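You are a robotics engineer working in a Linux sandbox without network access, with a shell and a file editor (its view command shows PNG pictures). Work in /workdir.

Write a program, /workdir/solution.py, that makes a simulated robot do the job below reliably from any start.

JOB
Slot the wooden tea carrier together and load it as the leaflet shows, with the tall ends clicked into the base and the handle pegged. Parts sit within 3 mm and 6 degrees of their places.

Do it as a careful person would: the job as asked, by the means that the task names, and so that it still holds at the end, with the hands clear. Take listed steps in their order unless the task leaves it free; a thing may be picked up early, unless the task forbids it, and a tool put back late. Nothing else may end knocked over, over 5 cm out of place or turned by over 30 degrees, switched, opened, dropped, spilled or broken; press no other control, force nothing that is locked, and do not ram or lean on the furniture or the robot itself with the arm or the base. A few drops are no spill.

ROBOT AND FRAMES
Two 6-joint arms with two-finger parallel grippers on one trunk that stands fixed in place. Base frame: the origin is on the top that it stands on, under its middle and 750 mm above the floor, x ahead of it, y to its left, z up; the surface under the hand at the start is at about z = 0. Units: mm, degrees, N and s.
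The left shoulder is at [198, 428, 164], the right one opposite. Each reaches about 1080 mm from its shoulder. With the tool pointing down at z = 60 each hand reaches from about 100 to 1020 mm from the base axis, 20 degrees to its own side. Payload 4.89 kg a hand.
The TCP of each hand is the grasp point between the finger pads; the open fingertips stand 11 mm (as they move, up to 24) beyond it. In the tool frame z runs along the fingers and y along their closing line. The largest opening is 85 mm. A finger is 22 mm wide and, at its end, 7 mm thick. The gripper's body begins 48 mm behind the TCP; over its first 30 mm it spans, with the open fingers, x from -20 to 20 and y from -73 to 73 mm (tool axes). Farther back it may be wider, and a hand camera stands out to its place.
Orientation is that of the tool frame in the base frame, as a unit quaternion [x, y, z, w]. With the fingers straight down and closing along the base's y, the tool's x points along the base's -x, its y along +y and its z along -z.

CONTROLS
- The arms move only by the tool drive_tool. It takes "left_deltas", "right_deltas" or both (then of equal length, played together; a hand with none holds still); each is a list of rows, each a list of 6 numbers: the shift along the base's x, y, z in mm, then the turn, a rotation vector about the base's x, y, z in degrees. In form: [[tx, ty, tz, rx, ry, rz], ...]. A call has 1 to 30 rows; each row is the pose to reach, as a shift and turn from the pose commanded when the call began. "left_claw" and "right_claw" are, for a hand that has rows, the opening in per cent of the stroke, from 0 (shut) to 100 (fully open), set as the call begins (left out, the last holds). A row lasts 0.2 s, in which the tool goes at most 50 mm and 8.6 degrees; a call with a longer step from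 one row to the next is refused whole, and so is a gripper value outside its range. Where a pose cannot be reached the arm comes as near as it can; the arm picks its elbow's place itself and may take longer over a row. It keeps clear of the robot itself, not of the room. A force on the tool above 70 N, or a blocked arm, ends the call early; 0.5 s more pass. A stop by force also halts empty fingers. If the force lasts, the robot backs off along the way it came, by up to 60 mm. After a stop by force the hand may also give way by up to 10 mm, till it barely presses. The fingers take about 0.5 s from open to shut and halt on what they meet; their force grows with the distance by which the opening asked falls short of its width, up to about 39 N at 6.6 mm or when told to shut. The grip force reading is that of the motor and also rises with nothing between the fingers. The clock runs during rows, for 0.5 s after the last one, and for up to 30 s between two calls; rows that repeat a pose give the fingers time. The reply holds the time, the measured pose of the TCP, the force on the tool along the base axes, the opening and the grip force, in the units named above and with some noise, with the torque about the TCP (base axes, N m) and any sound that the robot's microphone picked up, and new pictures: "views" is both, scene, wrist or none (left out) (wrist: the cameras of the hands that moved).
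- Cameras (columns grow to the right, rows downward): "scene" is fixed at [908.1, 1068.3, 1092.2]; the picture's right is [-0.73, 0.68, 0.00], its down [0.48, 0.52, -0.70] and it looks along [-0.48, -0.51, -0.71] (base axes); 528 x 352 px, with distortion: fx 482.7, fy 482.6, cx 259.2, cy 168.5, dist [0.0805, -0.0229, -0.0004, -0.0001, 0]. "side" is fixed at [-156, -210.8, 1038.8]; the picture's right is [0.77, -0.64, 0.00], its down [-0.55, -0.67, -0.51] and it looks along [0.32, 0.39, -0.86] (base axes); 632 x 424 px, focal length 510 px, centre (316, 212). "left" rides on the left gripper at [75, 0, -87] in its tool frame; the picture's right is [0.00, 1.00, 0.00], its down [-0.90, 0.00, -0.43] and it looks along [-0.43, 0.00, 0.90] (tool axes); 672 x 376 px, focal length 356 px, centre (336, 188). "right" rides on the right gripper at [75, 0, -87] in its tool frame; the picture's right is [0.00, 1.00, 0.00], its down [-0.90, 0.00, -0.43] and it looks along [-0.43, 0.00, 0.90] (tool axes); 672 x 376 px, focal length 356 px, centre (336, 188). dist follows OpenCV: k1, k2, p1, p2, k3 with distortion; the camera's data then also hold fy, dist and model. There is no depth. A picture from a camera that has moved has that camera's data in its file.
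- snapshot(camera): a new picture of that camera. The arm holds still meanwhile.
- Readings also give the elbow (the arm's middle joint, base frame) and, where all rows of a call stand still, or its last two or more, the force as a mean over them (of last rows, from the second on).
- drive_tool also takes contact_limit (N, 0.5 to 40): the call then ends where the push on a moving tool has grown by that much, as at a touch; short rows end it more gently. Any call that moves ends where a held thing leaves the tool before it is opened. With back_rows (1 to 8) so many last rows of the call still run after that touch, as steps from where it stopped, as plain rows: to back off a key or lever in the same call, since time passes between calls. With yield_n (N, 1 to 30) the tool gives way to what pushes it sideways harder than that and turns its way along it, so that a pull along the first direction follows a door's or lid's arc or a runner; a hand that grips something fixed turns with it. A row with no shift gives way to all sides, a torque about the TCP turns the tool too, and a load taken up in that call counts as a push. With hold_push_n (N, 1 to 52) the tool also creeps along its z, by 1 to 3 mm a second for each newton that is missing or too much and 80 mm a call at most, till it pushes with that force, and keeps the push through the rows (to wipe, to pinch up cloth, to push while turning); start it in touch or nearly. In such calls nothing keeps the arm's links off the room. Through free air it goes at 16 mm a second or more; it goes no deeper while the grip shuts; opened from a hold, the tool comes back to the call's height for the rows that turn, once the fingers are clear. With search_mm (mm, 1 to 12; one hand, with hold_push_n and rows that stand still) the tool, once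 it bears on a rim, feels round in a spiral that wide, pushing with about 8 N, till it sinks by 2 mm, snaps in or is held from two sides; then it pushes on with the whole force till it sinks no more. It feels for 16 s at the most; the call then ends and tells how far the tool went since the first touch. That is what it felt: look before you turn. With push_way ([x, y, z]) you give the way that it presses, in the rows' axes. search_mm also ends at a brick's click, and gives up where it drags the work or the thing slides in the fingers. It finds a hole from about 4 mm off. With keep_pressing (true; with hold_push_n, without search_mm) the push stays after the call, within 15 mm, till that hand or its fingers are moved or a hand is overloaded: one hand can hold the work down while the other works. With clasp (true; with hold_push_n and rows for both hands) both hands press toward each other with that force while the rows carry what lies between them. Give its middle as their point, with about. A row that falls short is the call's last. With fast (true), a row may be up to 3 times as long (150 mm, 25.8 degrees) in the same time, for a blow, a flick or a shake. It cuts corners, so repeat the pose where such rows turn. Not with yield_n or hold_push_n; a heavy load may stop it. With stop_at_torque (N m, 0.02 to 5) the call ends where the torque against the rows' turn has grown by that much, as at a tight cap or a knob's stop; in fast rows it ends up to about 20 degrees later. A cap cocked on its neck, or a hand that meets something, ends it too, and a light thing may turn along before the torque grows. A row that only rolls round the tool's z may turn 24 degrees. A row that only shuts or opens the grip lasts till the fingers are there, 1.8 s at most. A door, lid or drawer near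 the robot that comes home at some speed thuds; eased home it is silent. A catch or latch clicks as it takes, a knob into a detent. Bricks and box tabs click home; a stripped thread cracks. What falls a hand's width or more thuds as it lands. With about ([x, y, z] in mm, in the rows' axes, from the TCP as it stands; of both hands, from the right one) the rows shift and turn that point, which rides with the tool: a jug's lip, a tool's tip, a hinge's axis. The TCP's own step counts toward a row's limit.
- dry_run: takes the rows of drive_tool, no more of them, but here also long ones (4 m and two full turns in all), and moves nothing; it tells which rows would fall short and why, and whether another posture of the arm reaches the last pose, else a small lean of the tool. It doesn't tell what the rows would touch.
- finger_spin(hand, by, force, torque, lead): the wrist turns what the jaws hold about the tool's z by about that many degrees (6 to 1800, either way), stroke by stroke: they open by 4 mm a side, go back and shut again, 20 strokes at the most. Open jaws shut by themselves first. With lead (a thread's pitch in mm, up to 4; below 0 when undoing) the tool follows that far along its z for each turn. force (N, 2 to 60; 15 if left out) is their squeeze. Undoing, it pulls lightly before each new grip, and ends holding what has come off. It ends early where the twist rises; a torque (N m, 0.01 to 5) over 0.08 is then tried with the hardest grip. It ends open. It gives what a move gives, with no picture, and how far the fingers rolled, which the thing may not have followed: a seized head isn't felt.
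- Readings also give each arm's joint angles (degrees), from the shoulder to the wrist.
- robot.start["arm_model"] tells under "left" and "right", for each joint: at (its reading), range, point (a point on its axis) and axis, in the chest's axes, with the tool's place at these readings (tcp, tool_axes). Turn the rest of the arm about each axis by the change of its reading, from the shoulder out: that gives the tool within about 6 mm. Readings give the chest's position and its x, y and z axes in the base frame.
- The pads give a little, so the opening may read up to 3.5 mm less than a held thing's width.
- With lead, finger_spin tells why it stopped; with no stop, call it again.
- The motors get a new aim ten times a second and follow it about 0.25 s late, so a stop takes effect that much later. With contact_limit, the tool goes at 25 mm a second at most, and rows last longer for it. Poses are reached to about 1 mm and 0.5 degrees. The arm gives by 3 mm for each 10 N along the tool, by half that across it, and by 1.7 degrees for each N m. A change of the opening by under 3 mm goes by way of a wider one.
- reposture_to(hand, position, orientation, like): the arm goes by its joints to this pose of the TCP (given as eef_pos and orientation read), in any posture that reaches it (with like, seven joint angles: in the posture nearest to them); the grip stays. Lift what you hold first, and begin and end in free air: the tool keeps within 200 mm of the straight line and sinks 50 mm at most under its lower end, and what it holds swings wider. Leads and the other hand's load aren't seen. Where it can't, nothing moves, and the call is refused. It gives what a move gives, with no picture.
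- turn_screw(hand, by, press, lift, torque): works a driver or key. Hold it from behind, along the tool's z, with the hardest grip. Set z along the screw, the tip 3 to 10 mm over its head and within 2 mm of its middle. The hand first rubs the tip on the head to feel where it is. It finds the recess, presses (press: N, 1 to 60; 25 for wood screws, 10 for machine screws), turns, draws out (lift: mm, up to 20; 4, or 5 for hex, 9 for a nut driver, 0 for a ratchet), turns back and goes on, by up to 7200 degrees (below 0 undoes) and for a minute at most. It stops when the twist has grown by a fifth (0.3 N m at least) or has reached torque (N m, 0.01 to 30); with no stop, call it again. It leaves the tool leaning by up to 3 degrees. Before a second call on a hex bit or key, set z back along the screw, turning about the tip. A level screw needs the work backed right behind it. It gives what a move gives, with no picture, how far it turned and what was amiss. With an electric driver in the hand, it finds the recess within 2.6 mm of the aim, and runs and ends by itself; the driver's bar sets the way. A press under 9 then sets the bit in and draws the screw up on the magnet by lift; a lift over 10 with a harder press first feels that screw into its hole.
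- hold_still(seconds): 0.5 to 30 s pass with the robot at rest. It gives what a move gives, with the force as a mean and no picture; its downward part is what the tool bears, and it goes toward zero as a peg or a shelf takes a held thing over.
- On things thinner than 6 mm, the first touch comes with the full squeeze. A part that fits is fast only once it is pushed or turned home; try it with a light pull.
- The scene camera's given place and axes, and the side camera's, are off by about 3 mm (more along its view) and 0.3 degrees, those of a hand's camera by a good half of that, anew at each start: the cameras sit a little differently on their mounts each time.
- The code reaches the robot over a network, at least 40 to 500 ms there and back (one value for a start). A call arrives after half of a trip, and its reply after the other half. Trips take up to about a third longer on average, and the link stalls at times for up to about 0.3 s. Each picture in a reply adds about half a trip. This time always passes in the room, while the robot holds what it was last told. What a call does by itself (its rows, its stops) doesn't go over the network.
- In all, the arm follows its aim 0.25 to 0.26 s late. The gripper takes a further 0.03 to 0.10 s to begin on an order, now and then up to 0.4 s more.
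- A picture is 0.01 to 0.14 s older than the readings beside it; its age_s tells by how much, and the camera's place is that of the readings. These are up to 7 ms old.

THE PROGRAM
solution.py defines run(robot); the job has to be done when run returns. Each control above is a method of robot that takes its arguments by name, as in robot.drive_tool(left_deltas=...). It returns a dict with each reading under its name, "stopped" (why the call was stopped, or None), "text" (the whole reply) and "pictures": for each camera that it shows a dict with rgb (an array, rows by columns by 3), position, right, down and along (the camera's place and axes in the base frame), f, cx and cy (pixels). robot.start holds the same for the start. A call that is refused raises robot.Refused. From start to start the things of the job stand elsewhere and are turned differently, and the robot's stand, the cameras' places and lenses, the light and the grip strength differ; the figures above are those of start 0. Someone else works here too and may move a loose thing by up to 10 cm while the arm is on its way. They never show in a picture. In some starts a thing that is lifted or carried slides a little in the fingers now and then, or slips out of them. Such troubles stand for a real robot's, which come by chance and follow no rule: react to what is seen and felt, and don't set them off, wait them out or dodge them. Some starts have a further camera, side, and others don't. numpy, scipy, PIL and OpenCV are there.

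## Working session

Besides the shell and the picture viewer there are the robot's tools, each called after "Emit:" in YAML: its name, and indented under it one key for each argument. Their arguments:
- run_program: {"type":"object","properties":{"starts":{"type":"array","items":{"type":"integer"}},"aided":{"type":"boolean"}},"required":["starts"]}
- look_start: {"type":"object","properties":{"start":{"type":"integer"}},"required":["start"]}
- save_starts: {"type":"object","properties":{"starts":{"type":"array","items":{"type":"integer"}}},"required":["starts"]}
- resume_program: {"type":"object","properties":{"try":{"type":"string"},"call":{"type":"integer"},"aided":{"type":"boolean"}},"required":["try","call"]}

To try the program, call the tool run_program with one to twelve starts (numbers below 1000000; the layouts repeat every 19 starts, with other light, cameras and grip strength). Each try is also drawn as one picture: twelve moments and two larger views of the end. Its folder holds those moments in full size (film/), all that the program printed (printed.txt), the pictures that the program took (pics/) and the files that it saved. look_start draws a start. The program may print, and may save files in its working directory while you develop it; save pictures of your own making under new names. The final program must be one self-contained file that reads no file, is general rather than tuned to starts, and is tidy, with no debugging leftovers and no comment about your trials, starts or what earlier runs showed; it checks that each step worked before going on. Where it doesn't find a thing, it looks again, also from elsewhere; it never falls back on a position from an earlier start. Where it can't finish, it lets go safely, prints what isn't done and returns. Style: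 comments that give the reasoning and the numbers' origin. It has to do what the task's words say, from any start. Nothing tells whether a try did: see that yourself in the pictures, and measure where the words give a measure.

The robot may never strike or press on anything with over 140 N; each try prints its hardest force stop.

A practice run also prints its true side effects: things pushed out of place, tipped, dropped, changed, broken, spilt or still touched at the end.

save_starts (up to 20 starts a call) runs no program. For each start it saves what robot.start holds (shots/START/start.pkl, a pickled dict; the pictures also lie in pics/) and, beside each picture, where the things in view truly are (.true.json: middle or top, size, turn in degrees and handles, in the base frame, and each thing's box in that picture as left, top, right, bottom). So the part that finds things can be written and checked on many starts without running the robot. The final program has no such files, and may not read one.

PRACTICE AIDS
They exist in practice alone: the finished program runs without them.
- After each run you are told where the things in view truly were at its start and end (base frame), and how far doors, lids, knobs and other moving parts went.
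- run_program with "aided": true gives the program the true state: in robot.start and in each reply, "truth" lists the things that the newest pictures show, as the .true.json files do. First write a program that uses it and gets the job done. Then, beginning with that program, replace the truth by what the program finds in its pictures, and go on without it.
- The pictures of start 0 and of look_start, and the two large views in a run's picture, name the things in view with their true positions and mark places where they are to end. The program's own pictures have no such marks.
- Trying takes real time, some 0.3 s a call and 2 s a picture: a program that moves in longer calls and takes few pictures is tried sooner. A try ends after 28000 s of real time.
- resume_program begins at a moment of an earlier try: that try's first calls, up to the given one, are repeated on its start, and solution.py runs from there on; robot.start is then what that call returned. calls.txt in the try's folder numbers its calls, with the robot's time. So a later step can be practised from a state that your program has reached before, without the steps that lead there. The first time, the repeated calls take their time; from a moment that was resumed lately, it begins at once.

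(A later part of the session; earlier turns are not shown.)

Emit:
run_program:
  starts: [1,2,3]
  aided: true

```text
start 1: the program ran to its end; ended at 1906 s after 1176 calls; force stops 0; side effects: none; picture: runs/025_start1/film.png
truly, at the start (base frame, mm): grooved base middle [304.0, -84.0, 9.0], turned -89.0 degrees; cross board middle [304.0, 176.0, 31.0], turned -96.0 degrees; cross board middle [300.0, 136.0, 31.0], turned -96.0 degrees; centre board middle [376.0, -382.0, 26.0], turned -93.0 degrees; side rail middle [416.0, -384.0, 26.0], turned -93.0 degrees; side rail middle [456.0, -386.0, 26.0], turned -93.0 degrees; handle bar middle [405.0, 323.0, 31.0], turned 2.0 degrees; locking peg middle [97.0, 280.0, 25.0], turned 148.0 degrees; locking peg middle [483.0, 101.0, 25.0], turned 111.0 degrees; flowered tea cup middle [226.0, -330.0, 34.0], turned -170.0 degrees; flowered tea cup middle [123.0, -259.0, 34.0], turned 112.0 degrees; flowered tea cup middle [455.0, -109.0, 34.0], turned 154.0 degrees; flowered tea cup middle [550.0, -402.0, 34.0], turned 60.0 degrees; steel creamer middle [135.0, -84.0, 37.0], turned -62.0 degrees; blue sugar pot middle [183.0, -529.0, 29.0], turned -85.0 degrees; blue pot lid middle [19.0, 125.0, 14.0], turned -91.0 degrees
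truly, at the end (base frame, mm): grooved base middle [303.0, -86.0, 9.0], turned -90.0 degrees; cross board middle [303.0, -124.0, 34.0], turned -90.0 degrees; cross board middle [303.0, -48.0, 34.0], turned -90.0 degrees; centre board middle [303.0, -85.0, 39.0], turned -90.0 degrees; side rail middle [229.0, -86.0, 39.0], turned -90.0 degrees; side rail middle [377.0, -85.0, 39.0], turned 90.0 degrees; handle bar middle [303.0, -85.0, 122.0], turned 90.0 degrees; locking peg middle [303.0, 46.0, 130.0], turned -93.0 degrees; locking peg middle [301.0, -215.0, 130.0], turned 80.0 degrees; flowered tea cup middle [266.0, -162.0, 52.0], turned -145.0 degrees; flowered tea cup middle [266.0, -10.0, 52.0], turned 160.0 degrees; flowered tea cup middle [340.0, -162.0, 52.0], turned -135.0 degrees; flowered tea cup middle [338.0, -10.0, 52.0], turned 34.0 degrees; steel creamer middle [267.0, -86.0, 55.0], turned -92.0 degrees; blue sugar pot middle [341.0, -85.0, 47.0], turned -46.0 degrees; blue pot lid middle [342.0, -84.0, 83.0], turned -16.0 degrees
#218 Trouble: the side rail does not sit right.
#245 Trouble: the side rail does not sit right.
#272 Trouble: the side rail does not sit right.
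#300 Trouble: the side rail does not sit right.
#540 Trouble: the peg does not go into its place as it is held.
#638 Trouble: the peg does not go into its place as it is held.
#770 Trouble: the cup does not sit right.
#854 Trouble: the cup does not sit right.
#870 Trouble: the robot refused a move: row 1 steps farther than a row can; nothing moved.
#982 Trouble: the creamer does not sit right.
#1014 Trouble: the creamer does not sit right.
#1030 Trouble: the robot refused a move: row 1 steps farther than a row can; nothing moved.
#1070 Trouble: the creamer does not go into its place as it is held.
#1091 Trouble: the creamer does not go into its place as it is held.
#1174 The carrier is assembled and loaded.

start 2: the program ran to its end; ended at 557 s after 291 calls; force stops 0; side effects: carrier handle is still touched; picture: runs/025_start2/film.png
truly, at the start (base frame, mm): grooved base middle [323.0, 100.0, 9.0], turned -25.0 degrees; cross board middle [355.0, 372.0, 31.0], turned -89.0 degrees; cross board middle [356.0, 332.0, 31.0], turned -89.0 degrees; centre board middle [373.0, -220.0, 26.0], turned -88.0 degrees; side rail middle [413.0, -218.0, 26.0], turned -88.0 degrees; side rail middle [452.0, -217.0, 26.0], turned -88.0 degrees; handle bar middle [330.0, 555.0, 31.0], turned 10.0 degrees; locking peg middle [496.0, 349.0, 25.0], turned -51.0 degrees; flowered tea cup middle [96.0, -75.0, 34.0], turned -42.0 degrees; flowered tea cup middle [102.0, 130.0, 34.0], turned -59.0 degrees; flowered tea cup middle [224.0, -170.0, 34.0], turned -85.0 degrees; flowered tea cup middle [582.0, -254.0, 34.0], turned 132.0 degrees; steel creamer middle [-21.0, -222.0, 37.0], turned -143.0 degrees; blue sugar pot middle [201.0, -333.0,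 29.0], turned 59.0 degrees; blue pot lid middle [14.0, 253.0, 14.0], turned 159.0 degrees; tall end board middle [354.0, 412.0, 72.0], turned -89.0 degrees
truly, at the end (base frame, mm): grooved base middle [331.0, 94.0, 9.0], turned -25.0 degrees; cross board middle [296.0, 110.0, 34.0], turned 155.0 degrees; cross board middle [365.0, 78.0, 34.0], turned 155.0 degrees; centre board middle [331.0, 95.0, 39.0], turned -25.0 degrees; side rail middle [299.0, 27.0, 39.0], turned -25.0 degrees; side rail middle [362.0, 161.0, 39.0], turned -25.0 degrees; handle bar middle [69.0, 226.0, 181.0], turned 152.0 degrees; locking peg middle [163.0, 320.0, 25.0], turned 167.0 degrees; locking peg middle [496.0, 349.0, 25.0], turned -51.0 degrees; flowered tea cup middle [96.0, -75.0, 34.0], turned -42.0 degrees; flowered tea cup middle [102.0, 130.0, 34.0], turned -59.0 degrees; flowered tea cup middle [224.0, -170.0, 34.0], turned -85.0 degrees; flowered tea cup middle [582.0, -254.0, 34.0], turned 132.0 degrees; steel creamer middle [-21.0, -222.0, 37.0], turned -143.0 degrees; blue sugar pot middle [201.0, -333.0, 29.0], turned 59.0 degrees; blue pot lid middle [14.0, 253.0, 14.0], turned 159.0 degrees
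#269 Trouble: the base is not where it was.
#290 Trouble: the handle bar does not go into its place as it is held.
#291 Trouble: there is no room to put the handle bar down.
#291 Trouble: there is no room to put the handle bar down.
#291 Trouble: there is no room to put the handle bar down.
#291 Trouble: there is no room to put the handle bar down.
#291 Trouble: there is no room to put the handle bar down.
#291 Trouble: there is no room to put the handle bar down.
#291 Trouble: there is no room to put the handle bar down.
#291 Trouble: there is no room to put the handle bar down.
#291 Trouble: there is no room to put the handle bar down.
#291 Giving up: there is no room to put the handle bar down.
#291 Trouble: there is no room to put the handle bar down.
#291 Trouble: there is no room to put the handle bar down.
#291 Trouble: there is no room to put the handle bar down.
#291 Trouble: there is no room to put the handle bar down.
#291 Not done: handle bar not in its place, peg not in its place, peg not in its place, cup not in its place, cup not in its place, cup not in its place, cup not in its place, sugar pot not in its place, creamer not in its place, lid not in its place.

start 3: the program ran to its end; ended at 630 s after 325 calls; force stops 0; side effects: carrier handle is still touched; picture: runs/025_start3/film.png
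truly, at the start (base frame, mm): grooved base middle [314.0, 90.0, 9.0], turned -88.0 degrees; cross board middle [358.0, 371.0, 31.0], turned -79.0 degrees; cross board middle [365.0, 332.0, 31.0], turned -79.0 degrees; centre board middle [397.0, -207.0, 26.0], turned -86.0 degrees; side rail middle [437.0, -204.0, 26.0], turned -86.0 degrees; side rail middle [477.0, -201.0, 26.0], turned -86.0 degrees; handle bar middle [429.0, 524.0, 31.0], turned -1.0 degrees; locking peg middle [251.0, 613.0, 25.0], turned 105.0 degrees; flowered tea cup middle [223.0, -93.0, 34.0], turned -89.0 degrees; flowered tea cup middle [151.0, 20.0, 34.0], turned -177.0 degrees; flowered tea cup middle [306.0, -295.0, 34.0], turned -7.0 degrees; flowered tea cup middle [89.0, -113.0, 34.0], turned -20.0 degrees; steel creamer middle [275.0, -176.0, 37.0], turned -162.0 degrees; blue sugar pot middle [206.0, -280.0, 29.0], turned 157.0 degrees; blue pot lid middle [126.0, 195.0, 14.0], turned 56.0 degrees; tall end board middle [350.0, 410.0, 72.0], turned -79.0 degrees
truly, at the end (base frame, mm): grooved base middle [314.0, 53.0, 9.0], turned -89.0 degrees; cross board middle [315.0, 14.0, 34.0], turned 91.0 degrees; cross board middle [313.0, 90.0, 34.0], turned 91.0 degrees; centre board middle [314.0, 52.0, 39.0], turned -89.0 degrees; side rail middle [240.0, 51.0, 39.0], turned -89.0 degrees; side rail middle [388.0, 54.0, 39.0], turned -89.0 degrees; handle bar middle [-2.0, 99.0, 412.0], turned 180.0 degrees; locking peg middle [85.0, 258.0, 25.0], turned 144.0 degrees; locking peg middle [251.0, 613.0, 25.0], turned 105.0 degrees; flowered tea cup middle [223.0, -107.0, 34.0], turned -87.0 degrees; flowered tea cup middle [151.0, 20.0, 34.0], turned -177.0 degrees; flowered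 tea cup middle [306.0, -295.0, 34.0], turned -7.0 degrees; flowered tea cup middle [89.0, -113.0, 34.0], turned -20.0 degrees; steel creamer middle [275.0, -176.0, 37.0], turned -162.0 degrees; blue sugar pot middle [206.0, -280.0, 29.0], turned 157.0 degrees; blue pot lid middle [126.0, 195.0, 14.0], turned 56.0 degrees
#187 Trouble: the centre board does not sit right.
#315 Trouble: the handle bar does not go into its place as it is held.
#323 Trouble: the base is not where it was.
#325 Trouble: there is no room to put the handle bar down.
#325 Trouble: there is no room to put the handle bar down.
#325 Trouble: there is no room to put the handle bar down.
#325 Trouble: there is no room to put the handle bar down.
#325 Trouble: there is no room to put the handle bar down.
#325 Trouble: there is no room to put the handle bar down.
#325 Trouble: there is no room to put the handle bar down.
#325 Trouble: there is no room to put the handle bar down.
#325 Trouble: there is no room to put the handle bar down.
#325 Giving up: there is no room to put the handle bar down.
#325 Trouble: there is no room to put the handle bar down.
#325 Trouble: there is no room to put the handle bar down.
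#325 Trouble: there is no room to put the handle bar down.
#325 Trouble: there is no room to put the handle bar down.
#325 Not done: handle bar not in its place, peg not in its place, peg not in its place, cup not in its place, cup not in its place, cup not in its place, cup not in its place, sugar pot not in its place, creamer not in its place, lid not in its place.
```

```bash
cd /workdir; for n in 1 2 3; do grep '== end' runs/025_start$n/log.txt; done; ls -la --time-style=full-iso runs/025_start*/log.txt; du -sh runs/025_start1; df -h /workdir | tail -1; grep -v '^   #' runs/025_start1/log.txt | cut -c1-190 | head -150
```

```text
== end at #1174 real 1392s cpu 113s
== end at #291 real 401s cpu 43s
== end at #325 real 473s cpu 48s
-rw-r--r-- 1 agent agent 178831 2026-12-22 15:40:52.341637882 +0000 runs/025_start1/log.txt
-rw-r--r-- 1 agent agent  42547 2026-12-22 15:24:21.797596103 +0000 runs/025_start2/log.txt
-rw-r--r-- 1 agent agent  47161 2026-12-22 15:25:33.109599110 +0000 runs/025_start3/log.txt
90M	runs/025_start1
/dev/vda        252G  1.9G   80G   3% /
 confirm end rack True [ 2.5  0.8 -0.2] 0.53
 confirm peg True [-0.3  1.5  0. ] 0.39
 found leaflet [ 515.4 -102.9    0.     0.5   -0.     0. ]
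 found base [304.2 -84.4   0.   90.4   0.    0. ]
 found end rack [302.6 154.4  -0.  173.8  -0.   -0. ]
 found rail rack [ 415.8 -385.4   -0.   -93.2   -0.    -0. ]
 found handle bar [404.7 322.4  24.    1.8  -0.   -0. ]
 found bar rack [405.2 304.6  -0.    1.7   0.    0. ]
 found cup [ 550.4 -403.7    0.    -0.    -0.    -0. ]
 found cup [ 225.5 -331.6   -0.     0.     0.    -0. ]
 found cup [ 455.9 -111.1    0.     0.    -0.    -0. ]
 found cup [ 121.5 -260.3    0.     0.     0.    -0. ]
 found sugar pot [ 181.5 -530.    -0.     0.     0.    -0. ]
 found lid [ 19.5 126.2   0.   -0.   -0.    0. ]
 found creamer [ 134.6  -83.8    0.  -148.9   -0.    -0. ]
 found peg [ 98.1 280.1  -0.    0.    0.    0. ]
 found peg [483.8 100.3  -0.    0.   -0.   -0. ]
 eye left [-0.   0.1  4.2  0.1 -0.2  0. ] -0.2
 eye right [ 1.6  1.8 -2.3  0.  -0.   0.2] 1.2
== step at #38 real 67s cpu 16s
GRASP tall end [309.1 214.    5.  173.8  -0.   -0. ] right grip [  0.  -0. 118.  -0.   0. 180.] to base [114.   0.   8.  90.   0.   0.] drop 0
 confirm end rack True [ 0.5 -1.4 -0.1] 0.68
 confirm end rack True [-0.1 -0.  -0.1] 0.67
 grasped at [308.9 215.4   5.  173.7   0.   -0.1] hold off [-0.9  0.   0.4  0.  -0.1  0. ]
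== step at #51 real 78s cpu 16s
 confirm base True [0.3 0.7 0. ] 0.92
 measured 2 slip [-0.3  0.6  0.8 -0.2 -0.   0.3] host moved [-0.3  0.4 -0.4 -0.   0.   0. ] support [np.float64(0.49), np.float64(0.62)] to goal [-0.3 -0.9 22.7 -0.4  0.2 -0.1]
  lower True [-0.3 -0.3  0.1  0.2  0.  -0.2]
>> The tall end is in its place.
== step at #67 real 96s cpu 18s
GRASP tall end [295.8  96.2   5.  173.7   0.   -0. ] right grip [  0.  -0. 118.  -0.   0. 180.] to base [-114.    0.    8.   90.    0.    0.] drop 0
 confirm end rack True [-0.2  0.6  0. ] 0.7
 confirm end rack True [-0.2  0.   0.1] 0.7
 grasped at [296.2  95.6   5.  173.7   0.   -0. ] hold off [-1.   0.   0.5  0.   0.1  0. ]
== step at #80 real 107s cpu 18s
 confirm base True [ 0.1 -1.3  0.1] 0.8
 measured 2 slip [-0.9  0.5  0.2 -0.1  0.2 -0. ] host moved [ 0.   0.2  0.2 -0.  -0.1  0. ] support [np.float64(0.49), np.float64(0.6)] to goal [ 0.8 -0.7 23.1 -0.3 -0.3 -0. ]
  lower True [ 1.   0.4 -0.2  0.6 -0.3 -0.2]
>> The tall end is in its place.
== step at #96 real 128s cpu 19s
GRASP cross board [300.6 135.3   5.  173.8   0.   -0. ] right grip [ -0.   0.  45. 180.   0. 180.] to base [38.  0.  8. 90.  0.  0.] drop 0
 confirm end rack True [ 0.2  1.3 -0.1] 0.78
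 confirm end rack True [ 0.1 -0.1  0.1] 0.76
 grasped at [300.1 134.2   5.  173.7   0.    0. ] hold off [ 1.5  0.   0.3  0.  -0.3  0. ]
== step at #109 real 142s cpu 22s
 confirm base True [0.6 0.3 0.3] 0.7
 measured 2 slip [-0.3  0.3 -0.2 -0.2  0.2  0.1] host moved [ 0.  -0.   0.3 -0.1  0.1  0.1] support [np.float64(0.13), np.float64(0.6)] to goal [-1.4  1.  24.4 -0.1  0.   0.1]
  lower True [ 0.6 -0.9 -0.2  0.   0.2 -0.2]
 sits cross board True 1 0.59 [ 1.  -0.3 -0.8 -0.1 -0.3 -0.1]
>> The cross board is in its place.
== step at #125 real 163s cpu 23s
GRASP cross board [304.5 173.9   5.  173.7   0.    0. ] right grip [ -0.   0.  45. 180.   0. 180.] to base [-38.   0.   8.  90.   0.   0.] drop 0
 confirm end rack True [ 0.1 -0.2 -0.1] 0.83
 confirm end rack True [ 0.5  0.2 -0. ] 0.76
 grasped at [304.  173.9   5.  173.6   0.    0.1] hold off [-0.4  0.   0.8  0.   0.   0. ]
== step at #136 real 174s cpu 25s
 confirm base True [-0.  -0.4 -0. ] 0.7
 measured 2 slip [ 0.5  0.6 -0.4 -0.3  0.1  0.2] host moved [-0.1  0.2 -0.1  0.  -0.   0.1] support [np.float64(0.5), np.float64(0.62)] to goal [ 0.4  1.  21.9 -0.4 -0.2 -0. ]
  lower True [3.3 0.9 0.  0.7 0.2 0.2]
 sits cross board True 1 0.61 [ 0.6 -0.3 -0.2  0.2  0.4 -0.4]
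>> The cross board is in its place.
== step at #153 real 210s cpu 26s
GRASP centre board [ 375.8 -384.1    5.   -93.2   -0.    -0. ] right grip [ -0.   0.  42. 180.   0. 180.] to base [ 0.  0. 18.  0.  0.  0.] drop 0
 confirm rail rack True [-0.1  0.9 -0.4] 0.79
 confirm rail rack True [-6.5 -0.5 -0. ] 0.72
 grasped at [ 376.6 -377.3    5.   -93.6    0.     0.2] hold off [-0.1  0.   0.1  0.   0.1  0. ]
== step at #164 real 221s cpu 27s
 confirm base True [-0.1  0.7  0. ] 0.69
 measured 2 slip [ 5.1  0.2  0.6 -0.2 -0.1  0.2] host moved [ 0.2 -0.1 -0.8  0.1 -0.1  0. ] support [np.float64(0.48), np.float64(0.58)] to goal [ -3.    2.5 133.2  -0.9  -0.4  -0.5]
  lower True [ 0.3  1.  -0.4 -0.1 -0.2 -0.2]
 sits centre board False 1 0.83 [ 1.3  0.1 -2.  -0.1 -0.7  0.1]
 sits centre board True 2 0.78 [ 0.7  0.  -0.1 -0.1  0.  -0.1]
>> The centre board is in its place.
== step at #187 real 251s cpu 29s
GRASP side rail [ 456.4 -381.4    5.   -93.6   -0.     0. ] right grip [ -0.   0.  42. 180.   0. 180.] to base [  0. -74.  18.   0.   0.   0.] drop 0
 confirm rail rack True [ 5.4  1.1 -0.3] 0.77
 confirm rail rack True [-0.  -0.2  0.3] 0.66
 grasped at [ 456.8 -386.7    5.   -93.6    0.    -0.2] hold off [-0.7  0.   0.2  0.   0.4  0. ]
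== step at #200 real 264s cpu 30s
 confirm base True [ 0.1 -0.2 -0.1] 0.79
 measured 2 slip [ 0.5  0.2  0.5 -0.2  0.1  0.1] host moved [ 0.3  0.2 -0.2  0.   0.1  0. ] support [np.float64(0.53), np.float64(0.56)] to goal [-1.2 -0.7 51.1 -0.   0.4  0. ]
  lower True [-2.8 -0.7 -0.9 -0.7 -0.3 -0.2]
 sits side rail False 1 0.73 [ 0.5  0.1 -2.8  0.  -1.   0.1]
 sits side rail False 1 0.73 [ 0.5  0.1 -2.7  0.  -1.   0.1]
>> Trouble: the side rail does not sit right.
== step at #218 real 310s cpu 33s
GRASP side rail [375.9 -84.8  14.9  89.8  -1.   -0.1] right grip [ -0.   0.  42. 180.   0. 180.] to base [  0. -74.  18.   0.   0.   0.] drop 0
 confirm base True [ 0.6 -0.2  0. ] 0.77
 confirm base True [-0.5  0.4 -0.1] 0.77
 grasped at [375.7 -84.7  14.9  89.8  -1.   -0.1] hold off [ 1.4  0.  -1.   0.  -0.   0. ]
 measured 2 slip [-0.5  0.2 -3.3 -0.2  1.1  0.1] host moved [-1.2  1.1  0.3 -0.  -0.  -0.4] support [np.float64(0.55), np.float64(0.54)] to goal [ 1.   2.  56.   0.5  1.3  0.4]
  lower True [ 1.1  0.   0.2 -0.2  0.2  0.1]
 sits side rail False 1 0.75 [ 1.3 -0.  -3.3 -0.2 -1.6  0.3]
 sits side rail False 1 0.75 [ 1.3 -0.  -3.3 -0.2 -1.6  0.3]
>> Trouble: the side rail does not sit right.
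== step at #245 real 342s cpu 36s
GRASP side rail [375.1 -85.2  14.3  89.1  -1.6   0.1] right grip [ -0.   0.  42. 180.   0. 180.] to base [  0. -74.  18.   0.   0.   0.] drop 0
 confirm base True [ 0.2 -0.2 -0. ] 0.79
 confirm base True [ 0.2  0.5 -0. ] 0.78
 grasped at [374.8 -85.   14.3  89.   -1.6   0.1] hold off [-0.5  0.  -0.6  0.   0.1  0. ]
 measured 2 slip [-0.4  0.2 -3.2 -0.1  1.6  0.3] host moved [ 0.  -1.2 -0.1  0.1 -0.1 -0.1] support [np.float64(0.53), np.float64(0.53)] to goal [-0.9  0.2 56.7 -0.1  2.  -0. ]
  lower True [ 0.7 -0.2  0.   0.1  0.1  0.1]
 sits side rail False 1 0.71 [ 0.9  0.1 -2.4 -0.1 -1.  -0. ]
 sits side rail False 1 0.71 [ 0.8  0.1 -2.4 -0.1 -1.  -0. ]
>> Trouble: the side rail does not sit right.
== step at #272 real 374s cpu 38s
GRASP side rail [376.4 -85.3  15.3  89.1  -1.   -0.1] right grip [ -0.   0.  42. 180.   0. 180.] to base [  0. -74.  18.   0.   0.   0.] drop 0
 confirm base True [ 0.1 -0.4 -0. ] 0.78
 confirm base True [-0.3  0.5 -0.1] 0.78
 grasped at [376.3 -85.6  15.3  89.1  -1.   -0.1] hold off [-0.3  0.  -1.1  0.   0.1  0. ]
 measured 2 slip [-0.3  0.1 -2.6  0.2  1.1  0.3] host moved [ 0.2  0.4 -0.  -0.  -0.  -0.1] support [np.float64(0.53), np.float64(0.61)] to goal [ 0.3 -1.1 54.  -0.2  1.  -0. ]
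  lower True [ 0.5 -0.1  0.  -0.1 -0.3  0.1]
 sits side rail False 1 0.70 [ 0.9  0.1 -2.5 -0.2 -0.7 -0. ]
 sits side rail False 1 0.70 [ 0.9  0.1 -2.5 -0.2 -0.7 -0. ]
>> Trouble: the side rail does not sit right.
== step at #300 real 410s cpu 42s
GRASP side rail [376.3 -84.7  15.4  89.1  -0.7  -0.1] right grip [ -0.   0.  42. 180.   0. 180.] to base [  0. -74.  18.   0.   0.   0.] drop 0
 confirm base True [-0.1  0.  -0. ] 0.77
 confirm base True [-0.1  0.1 -0.1] 0.77
 grasped at [376.2 -85.   15.4  89.   -0.7  -0. ] hold off [-0.6  0.   0.7  0.   0.   0. ]
 measured 2 slip [-0.3  0.2 -2.1 -0.2  0.7  0.2] host moved [-0.4  0.2 -0.5  0.  -0.1 -0.1] support [np.float64(0.58), np.float64(0.58)] to goal [-2.3 -0.3 55.1 -0.4  1.   0.3]
  lower True [ 0.9  0.5 -0.1  0.   0.1 -0.1]
 sits side rail False 1 0.70 [ 1.4  0.2 -2.8 -0.  -1.3  0.1]
 sits side rail True 2 0.70 [ 0.7 -1.  -0.2 -0.1  0.1 -1.6]
>> The side rail is in its place.
== step at #333 real 452s cpu 45s
GRASP side rail [ 417.1 -384.3    5.   -93.6   -0.     0. ] right grip [  0.  -0.  42.  -0.   0. 180.] to base [ 0. 74. 18.  0.  0.  0.] drop 0
 confirm rail rack True [ 0.2 -0.  -0.2] 0.71
 confirm rail rack True [ 8.2 -0.2 -0. ] 0.57
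 grasped at [ 416.4 -392.7    5.   -93.8   -0.     0.1] hold off [ 0.6  0.   2.   0.  -0.   0. ]
== step at #346 real 465s cpu 46s
 confirm base True [-1.3 -0.7  0.1] 0.86
 measured 2 slip [ 8.5  0.4  0.3  0.1 -0.   0.4] host moved [ 0.4  0.1  0.3  0.1  0.1 -0.1] support [np.float64(0.52), np.float64(0.6)] to goal [ 7.8  0.  51.4 -0.3 -0.1 -0.3]
  lower True [-0.5  0.2 -0.4  0.1 -0.1  0.4]
 sits side rail False 1 0.73 [-1.7 -0.1 -2.   0.   0.1  0.1]
 sits side rail True 2 0.82 [-0.3 -0.9 -0.1  0.  -0.  -1.1]
>> The side rail is in its place.
== step at #366 real 495s cpu 49s
GRASP handle bar [404.7 322.4  24.    1.8  -0.   -0. ] right grip [-137.     0.    21.9  180.     0.   180. ] to base [  0.   0. 116.   0.   0.   0.] drop 0
 confirm handle bar True [ 1.  -0.3 -0.2] 0.86
 confirm handle bar True [-0.4  0.2 -0. ] 0.81
 grasped at [405.3 322.2  24.    1.6  -0.   -0. ] hold off [ 0.3  0.  -0.2  0.   0.1  0. ]
== step at #379 real 508s cpu 49s
 confirm base False [0. 0. 0.] 0.0
 confirm base True [ 0.5  1.1 -0. ] 0.71
 measured 2 slip [-0.1 -0.1  0.9 -0.1  0.   0.1] host moved [ 0.6 -3.3  0.1 -0.2 -0.1  0.2] support [np.float64(0.64), np.float64(0.8)] to goal [-283.3    4.3   -4.6   -0.3    0.3    0.3]
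  slide False [-255.3    1.    -0.2    0.2   -0.2   -0.5]
 measured 2 slip [-0.6  0.  -0.7 -0.1  0.1  0. ] host moved [-0.2 -0.4 -0.1  0.  -0.  -0.2] support [np.float64(0.6), np.float64(0.77)] to goal [-255.     0.8    0.1    0.4    0.1   -0.3]
  slide False [-49.4   0.    1.2   0.3   0.    0. ]
 measured 2 slip [-0.   0.1 -0.1 -0.   0.2 -0.2] host moved [ 0.2  0.9 -0.1  0.   0.   0.2] support [np.float64(0.7), np.float64(0.75)] to goal [-50.   -0.5   0.6   0.1   0.2   0.1]
```

View /workdir/runs/025_start1/film.png

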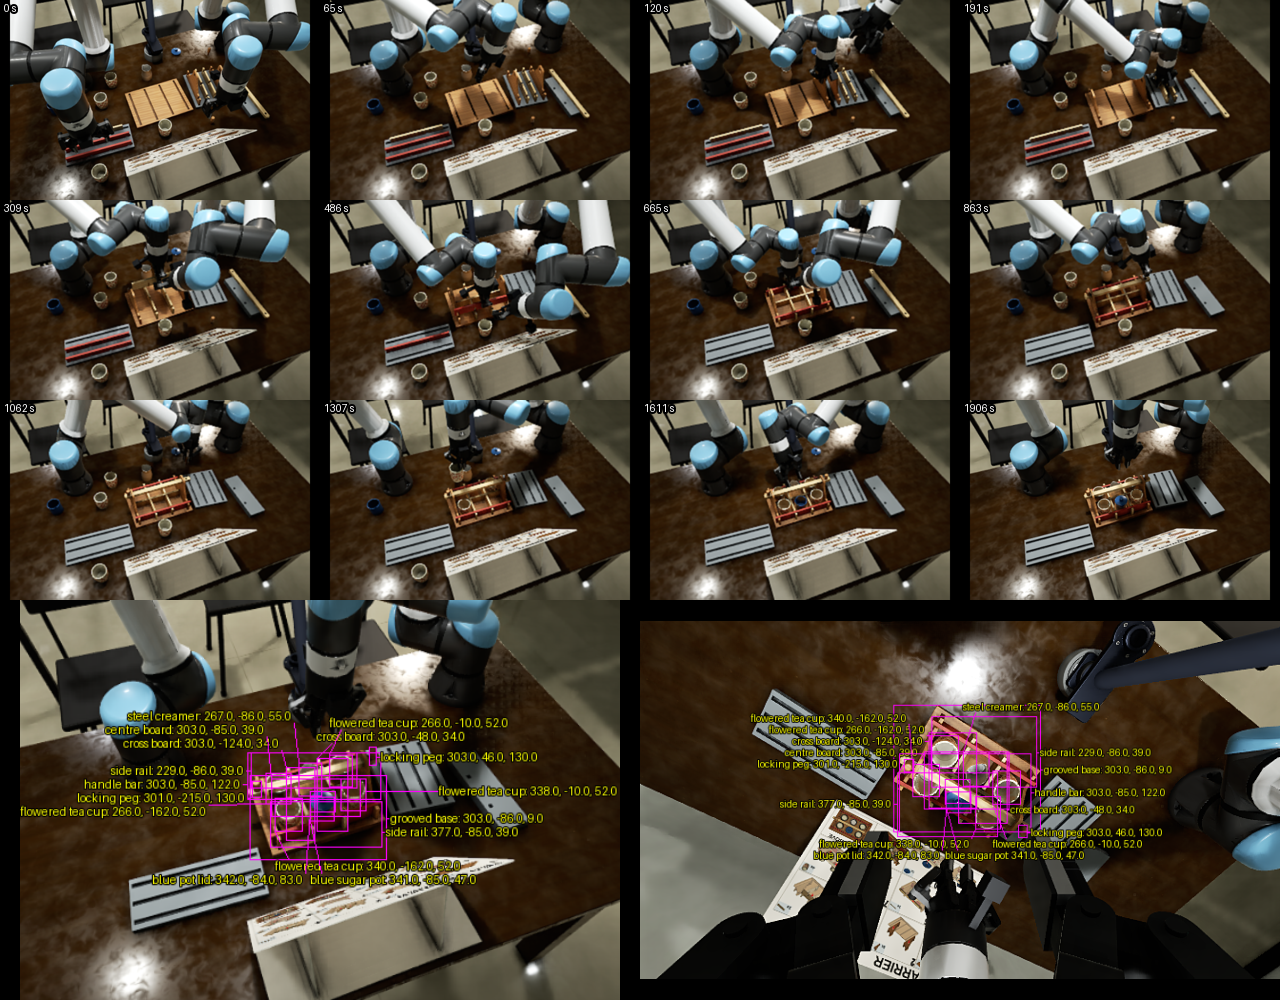

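```bash
cd /workdir && grep -v '^   #' runs/025_start1/log.txt | sed 's/np.float64//g' | cut -c1-175 | tail -n +151 | grep -v '^== step\|confirm .* True'
```

```text
  slide False [-27.8  -0.2   0.7   0.1   0.1  -0. ]
 measured 2 slip [-0.   0.   0.   0.  -0.1 -0.1] host moved [-0.2  0.9 -0.1 -0.   0.   0.3] support [(0.67), (0.73)] to goal [-27.9  -0.9   0.7  -0.2   0.1   0.1]
  slide True [ 0.6 -1.   0.3 -0.1  0.1  0.1]
 sits handle bar True 1 0.71 [ 0.7 -0.6 -1.2 -0.   0.1 -0.3]
>> The handle bar is in its place.
GRASP peg [483.8 100.3  -0.    0.   -0.   -0. ] right grip [ -3.   0.  51. 180.   0. 180.] to handle bar [-130.    0.  -10.    0.    0.    0.] drop 0
 grasped at [483.3 100.2   0.    0.   -0.   -0. ] hold off [ 0.6  0.   0.5  0.  -0.3  0. ]
 measured 1 slip [-0.3 -0.  -0.3 -0.   0.  -0. ] host moved [-0.2  0.5 -0.1  0.1  0.   0. ] support [(0.29)] to goal [-1.1  0.2 42.7 -0.   0.2  0.3]
  peg True [-0.2  0.3  1.2 -0.   0.3 -0.2]
 peg top 2.1
>> The peg is in its place.
GRASP peg [ 98.1 280.1  -0.    0.    0.    0. ] right grip [ -0.9   0.   53.  180.   15.  180. ] to handle bar [130.   0. -10.   0.   0.   0.] drop 0
 grasped at [ 97.9 279.4  -0.    0.   -0.   -0. ] hold off [-0.1  0.   0.8  0.  -0.   0. ]
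 measured 1 slip [-0.6 -0.  -0.4 -0.  -0.2  0. ] host moved [ 0.6 -0.1  0.4 -0.1 -0.   0.1] support [(0.47)] to goal [-0.9  0.3 45.4  0.2 -0.1 -0. ]
  peg False [-5.4 -0.2 29.4 -0.1 -0.2 -0.4]
 measured 1 slip [-0.2  0.  -0.2 -0.   0.1  0. ] host moved [ 0.6  0.1  0.1 -0.  -0.  -0.1] support [(0.48)] to goal [-2.4  2.3 45.8  0.1  0.1  0.2]
  peg False [-8.4  0.  29.3 -0.   0.   0.2]
 measured 1 slip [-0.  -0.  -0.1  0.   0.1 -0. ] host moved [ 0.3  0.3  0.1  0.  -0.  -0.2] support [(0.47)] to goal [-1.7  1.3 46.1  0.2  0.2  0.2]
  peg False [-7.3  0.1 29.7  0.1  0.2 -0.2]
>> Trouble: the peg does not go into its place as it is held.
 measured 1 slip [-0. -0. -0.  0. -0. -0.] host moved [-1.2  0.3  0.   0.1 -0.1 -0. ] support [(0.31)] to goal [-1.2 -0.4 45.8 -0.  -0.2  0.3]
  peg False [-8.1 -1.5 29.9  0.2  0.4 -0.2]
 measured 1 slip [-0.  -0.1 -0.   0.1 -0.  -0. ] host moved [ 0.5  0.  -0.2 -0.1  0.  -0. ] support [(0.35)] to goal [-0.4  1.  46.1  0.2 -0.4  0.1]
  peg False [-7.8 -0.1 29.3 -0.3  0.2  0. ]
 measured 1 slip [-0.  0.  0.  0. -0. -0.] host moved [-0.  -0.1  0.  -0.   0.   0.1] support [(0.35)] to goal [-1.2  0.9 45.1  0.1  0.1  0.1]
  peg False [-6.4 -0.6 30.1  0.1 -0.1 -0.3]
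>> Trouble: the peg does not go into its place as it is held.
 measured 1 slip [-0.   0.2 -0.1  0.   0.1 -0. ] host moved [0. 0. 0. 0. 0. 0.] support [(0.5)] to goal [ 0.4  0.9 19.2  0.2 -0.2  0.6]
  lower True [ 1.2  0.6  1.3  0.2 -0.2  0.1]
GRASP peg [120. 140.   0. -45.   0.   0.] left grip [ -3.   0.  51. 180.   0. 180.] to handle bar [130.   0. -10.   0.   0.   0.] drop 0
 grasped at [121.5 139.6   0.  -45.    0.    0. ] hold off [ 1.4  0.  -0.1  0.   0.   0. ]
 measured 1 slip [ 0.2  0.4  0.1  0.   0.  -0. ] host moved [ 0.2 -0.1 -0.2 -0.  -0.  -0.1] support [(0.25)] to goal [-6.7  3.4 47.1  1.6 -0.1  0.6]
  peg False [-6.6 -1.9 27.9  0.1 -0.2 -0.3]
 measured 1 slip [ 0.1  0.   0.   0.   0.  -0. ] host moved [-0.3  0.1  0.3  0.1 -0.  -0.1] support [(0.28)] to goal [ 0.4  1.2 45.6  0.1  0.1  0.4]
  peg True [-0.6 -0.8  0.3  0.1  0.3 -0.1]
 peg top 0.6
>> The peg is in its place.
GRASP cup [ 455.9 -111.1    0.     0.    -0.    -0. ] left grip [ -0.   24.6  79.  180.    0.  180. ] to base [-76. -37.  18.   0.   0.   0.] drop 0
 grasped at [ 455.1 -108.4    0.    -0.     0.    -0. ] hold off [-1.1  0.  -0.4  0.   0.1  0. ]
 measured 1 slip [ 2.4  0.7 -0.5 -0.3 -0.2  0. ] host moved [-0.3  0.4  0.4  0.1  0.2 -0.1] support [(0.65)] to goal [  2.3   1.  134.9   0.1  -0.4   0.7]
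  lower True [ 0.1  0.4  0.1  0.  -0.1  0.4]
 sits cup True 1 0.77 [-0.  -0.1  0.5 -0.  -0.  -0.2]
>> The cup is in its place.
GRASP cup [ 121.5 -260.3    0.     0.     0.    -0. ] left grip [  0.   24.6  79.   -0.    0.  180. ] to base [76. 37. 18.  0.  0.  0.] drop 0
 grasped at [ 122.8 -259.1    0.     0.     0.    -0. ] hold off [ 0.6  0.  -0.5  0.  -0.1  0. ]
 measured 1 slip [ 0.   0.2  0.4  0.  -0.2  0. ] host moved [-0.1 -0.2  0.2 -0.2  0.  -0.1] support [(0.52)] to goal [  2.5   2.6 133.9   0.2  -0.    0.2]
  lower True [ 1.   1.2 -0.3  0.1 -0.1  0.2]
 sits cup False 1 0.78 [ 1.3  2.3  0.2 -0.   0.1 -0.4]
 sits cup False 2 0.78 [ 1.9  2.6  0.2  0.  -0.3 -0. ]
>> Trouble: the cup does not sit right.
GRASP cup [263.5 -11.4  18.5 164.5  -0.1   0. ] left grip [  0.   24.6  79.   -0.    0.  180. ] to base [76. 37. 18.  0.  0.  0.] drop 0
 grasped at [263.5 -11.4  18.5 164.5  -0.1   0. ] hold off [-1.   0.   2.4  0.  -0.   0. ]
 measured 1 slip [ 2.6  0.3 -0.   0.2 -0.4  0. ] host moved [-0.3 -0.1 -0.1  0.   0.  -0.1] support [(0.59)] to goal [  5.6  -1.1 134.6  -0.1   0.5  -0. ]
  lower True [ 0.6  0.1  0.5 -0.1 -0.   0. ]
 sits cup True 1 0.73 [-0.5  0.5  0.3  0.   0.2 -0.3]
>> The cup is in its place.
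GRASP cup [ 225.5 -331.6   -0.     0.     0.    -0. ] left grip [ -0.   24.6  79.  180.    0.  180. ] to base [-76.  37.  18.   0.   0.   0.] drop 0
 grasped at [ 225.9 -329.6    0.     0.     0.    -0. ] hold off [-0.7  0.   0.   0.  -0.   0. ]
 measured 1 slip [ 2.6  0.9 -0.7 -0.2 -1.   0. ] host moved [ 0.1 -0.1 -0.8  0.1 -0.1  0.1] support [(0.57)] to goal [ -5.5   1.8 136.8  -0.4  -1.5   0.4]
  lower True [ 0.3 -0.2  0.8  0.1  0.2 -0. ]
 sits cup True 1 0.77 [-0.3 -0.1  0.5 -0.   0.6  0.2]
>> The cup is in its place.
GRASP cup [ 550.4 -403.7    0.    -0.    -0.    -0. ] right grip [  4.6  24.6  76.  180.  -15.  180. ] to base [ 76. -37.  18.   0.   0.   0.] drop 0
 grasped at [ 549.9 -402.3    0.    -0.    -0.    -0. ] hold off [-0.6  0.   0.5  0.   0.   0. ]
 measured 1 slip [ 1.2  1.4 -1.8 -0.  -4.2 -0. ] host moved [-0.3 -0.4  0.1  0.2  0.2 -0.1] support [(0.48)] to goal [  8.1   3.4 136.9  -0.4  -4.1   0.2]
  lower True [ 0.8 -0.9  2.8  0.1 -0.5  0.1]
 sits cup False 1 0.69 [-2.6 -0.2  0.9  0.  -0.9  0.6]
 sits cup False 2 0.76 [-3.1 -1.   0.3  0.  -0.3 -0.1]
>> Trouble: the cup does not sit right.
GRASP cup [338.3  -8.2  18.1 -60.4  -0.5  -0.2] right grip [  4.6  24.6  76.  180.  -15.  180. ] to base [ 76. -37.  18.   0.   0.   0.] drop 0
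 grasped at [338.5  -8.3  18.1 -60.5  -0.5  -0.2] hold off [0.2 0.  1.5 0.  0.4 0. ]
 measured 1 slip [ 1.2  0.9 -2.3  0.  -8.6  0. ] host moved [ 0.   0.   0.2  0.  -0.  -0. ] support [(0.46)] to goal [ 13.7   5.2 136.   -0.4  -8.7  -0.2]
>> Trouble: the robot refused a move: row 1 steps farther than a row can; nothing moved.
 measured 1 slip [-0.2  0.5 -0.5  0.   3.9  0. ] host moved [-0.2 -0.  -0.  -0.1  0.1 -0. ] support [(0.5)] to goal [ -1.5   3.8 134.3  -0.3   4.1  -0.1]
  lower False [ 0.1 -1.1  3.9  0.3  0.1 -0.3]
 measured 1 slip [-0.3  0.1  0.3  0.   1.7  0. ] host moved [ 0.2 -0.   0.3  0.1 -0.  -0. ] support [(0.51)] to goal [  2.3   2.4 133.1  -0.3   1.8   0.4]
  lower True [ 0.   1.1  2.8 -0.2  0.1 -0. ]
 sits cup True 1 0.58 [-1.1 -0.7  1.  -0.  -0.6  0.4]
>> The cup is in its place.
GRASP sugar pot [ 181.5 -530.    -0.     0.     0.    -0. ] right grip [ -5.2  23.9  71.  180.   15.  180. ] to base [  0. -37.  18.   0.   0.   0.] drop 0
 grasped at [ 183.9 -529.4    0.    -0.     0.    -0. ] hold off [-0.5  0.   0.8  0.  -0.2  0. ]
 measured 1 slip [ 1.4  0.5 -0.6  0.1 -1.2 -0. ] host moved [ 0.2  0.3 -0.4 -0.  -0.2 -0.1] support [(0.48)] to goal [ -1.5   4.5 135.3   0.3  -1.6   0.5]
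  lower True [ 0.2 -0.   0.7  0.  -0.2 -0.2]
 sits sugar pot True 1 0.76 [ 0.6  1.1  0.3  0.  -1.6 -0.1]
>> The sugar pot is in its place.
GRASP creamer [ 134.6  -83.8    0.  -148.9   -0.    -0. ] left grip [   6.9    2.8   77.3 -158.   -30.  -180. ] to base [ 0. 37. 18. 90.  0.  0.] drop 0
 grasped at [ 134.9  -84.2    0.  -154.8   -0.    -0. ] hold off [-0.   0.   0.7 -0.   0.1 -0. ]
 measured 1 slip [ 1.1  0.4 -3.   0.   4.9 -0. ] host moved [ 0.3  0.2  0.5  0.2 -0.2 -0.1] support [(0.36)] to goal [  0.5  -2.1 141.1  -0.3   4.5  -1.7]
  lower False [ 0.5  0.7  5.   0.1 -0.3  0.1]
 measured 1 slip [-1.2 -0.2  2.7  0.   2.8 -0. ] host moved [-0.  -0.1  0.1 -0.   0.  -0. ] support [(0.35)] to goal [  0.7  -1.9 132.8   0.2   3.   -1.1]
  lower True [-0.2 -0.9  2.2 -0.1  0.3 -0.3]
 sits creamer False 1 0.36 [ 1.5 -0.9  4.9 -1.6  0.3  0.6]
 sits creamer False 2 0.61 [5.7 3.1 0.3 3.8 0.3 2. ]
>> Trouble: the creamer does not sit right.
GRASP creamer [ 260.1  -88.9   18.7 -176.7    0.2    1.9] left grip [   6.9    2.8   77.3 -158.   -30.  -180. ] to base [ 0. 37. 18. 90.  0.  0.] drop 0
 grasped at [ 259.3  -89.8   18.7 -177.9    0.3    1.9] hold off [-0.1  0.  -0.4 -0.   0.  -0. ]
 measured 1 slip [-1.5  0.5  3.3  0.   0.4 -0. ] host moved [ 0.3 -0.2  0.1  0.1 -0.1 -0.1] support [(0.39)] to goal [  4.3   1.3 129.2   0.1   0.4   0.4]
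  lower True [-0.3 -0.8 -2.6  0.1  0.4 -0.3]
 sits creamer False 1 0.62 [-0.7 -2.1 -0.8  2.3  1.8  1.3]
 sits creamer False 2 0.65 [ 2.5  0.3 -0.6  2.3 -1.1  2.9]
>> Trouble: the creamer does not sit right.
GRASP creamer [ 263.3  -86.    17.8 -178.2   -1.1    3. ] left grip [   6.9    2.8   77.3 -158.   -30.  -180. ] to base [ 0. 37. 18. 90.  0.  0.] drop 0
 grasped at [ 263.6  -86.    17.8 -178.    -1.1    3. ] hold off [-2.   0.   0.7  0.   0.3 -0. ]
 measured 1 slip [ 5.   0.3 -6.9  0.  13.7  0. ] host moved [ 0.3  0.5 -0.1  0.2 -0.2 -0. ] support [(0.46)] to goal [-14.1  -7.3 147.1  -0.6  13.1  -5. ]
>> Trouble: the robot refused a move: row 1 steps farther than a row can; nothing moved.
 measured 1 slip [ 0.1 -0.  -0.2  0.   0.4 -0. ] host moved [-0.  -0.2  0.  -0.1  0.1 -0. ] support [(0.45)] to goal [  3.5   1.3 134.2  -0.1   0.4   0. ]
  lower False [ 0.2  0.2 47.5 -0.1  0.1  0.3]
 measured 1 slip [ 0.   0.   0.   0.  -0.1 -0. ] host moved [-0.   0.   0.2 -0.   0.   0. ] support [(0.44)] to goal [  4.4   0.7 133.8   0.4   0.3   0. ]
  lower False [-0.5 -0.1 46.8  0.   0.2 -0.1]
 measured 1 slip [-0.1  0.   0.1  0.  -0.  -0. ] host moved [ 0.1 -0.  -0.1 -0.  -0.  -0. ] support [(0.46)] to goal [  5.9  -1.2 134.9  -0.1  -0.4   0.3]
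  lower False [-0.6  0.5 47.  -0.   0.2  0.1]
>> Trouble: the creamer does not go into its place as it is held.
 measured 1 slip [-1.9  0.7  1.6  0.   3.   0. ] host moved [0. 0. 0. 0. 0. 0.] support [(0.45)] to goal [-1.9  0.5 17.4 -0.1  3.  -0.8]
  lower False [ 0.5  0.5 10.9 -0.1  0.1  0.2]
 measured 1 slip [-0.4  0.2  0.4  0.  -1.3  0. ] host moved [0. 0. 0. 0. 0. 0.] support [(0.48)] to goal [ 1.8  0.2 19.5 -0.1 -1.1  0.7]
  lower False [-0.3 -0.2 10.3 -0.   0.2 -0. ]
 measured 1 slip [-1.2 -0.2  1.8 -0.  -3.3  0. ] host moved [0. 0. 0. 0. 0. 0.] support [(0.48)] to goal [ 4.3  2.1 18.3 -0.1 -2.8  1.3]
  lower False [ 0.3 -0.   7.6  0.3 -0.2  0. ]
>> Trouble: the creamer does not go into its place as it is held.
 measured 1 slip [-0.4  0.1  0.9 -0.  -1.3  0. ] host moved [0. 0. 0. 0. 0. 0.] support [(0.53)] to goal [ 0.6  1.8 18.8 -0.3 -1.2  0.5]
  lower False [ 0.5 -0.2  6.3  0.1 -0.1 -0. ]
 measured 1 slip [-1.1 -0.4  1.9 -0.  -3.4 -0.1] host moved [0. 0. 0. 0. 0. 0.] support [(0.51)] to goal [ 3.2  1.3 16.6  0.2 -3.2  1.3]
  lower True [ 1.1 -0.5  3.  -0.2 -0.2 -0.2]
GRASP creamer [ 120. -120.    0.   45.    0.    0.] right grip [ -0.    0.   74.7 180.    0.  180. ] to base [ 0. 37. 18. 90.  0.  0.] drop 0
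 grasped at [ 127.7 -113.4   -0.    46.5    0.    -0. ] hold off [0.6 0.  0.2 0.  0.1 0. ]
 measured 1 slip [-1.4  0.1  0.   0.1  1.2 -0. ] host moved [ 0.  -0.3  0.  -0.1  0.1 -0.1] support [(0.42)] to goal [  3.9   1.6 131.7  -0.1   1.2   0.1]
  lower True [ 0.1 -0.8  0.1 -0.  -0.1 -0.4]
 sits creamer True 1 0.55 [ 2.6  0.  -0.7  1.2 -2.1 -0.4]
>> The creamer is in its place.
GRASP lid [ 19.5 126.2   0.   -0.   -0.    0. ] left grip [ -0.    0.   36.5 180.    0.  180. ] to sugar pot [ 0.  0. 54.  0.  0.  0.] drop 0
 grasped at [ 18.6 123.    0.   -0.   -0.   -0. ] hold off [ 1.   0.   0.3  0.  -0.2  0. ]
 measured 1 slip [ 3.8  0.6 -1.1 -0.  -2.7 -0. ] host moved [ 0.  -0.4 -0.3 -0.  -0.  -0.2] support [(0.55)] to goal [-0.6 -0.3 80.6 -0.  -2.7  0. ]
  lower True [ 0.6  2.1 -2.2 -0.2 -0.5  0.4]
 sits lid True 1 0.61 [ 0.3  1.6  0.  -0.  -2.1  1. ]
>> The lid is in its place.
>> The carrier is assembled and loaded.
== end at #1174 real 1392s cpu 113s
```

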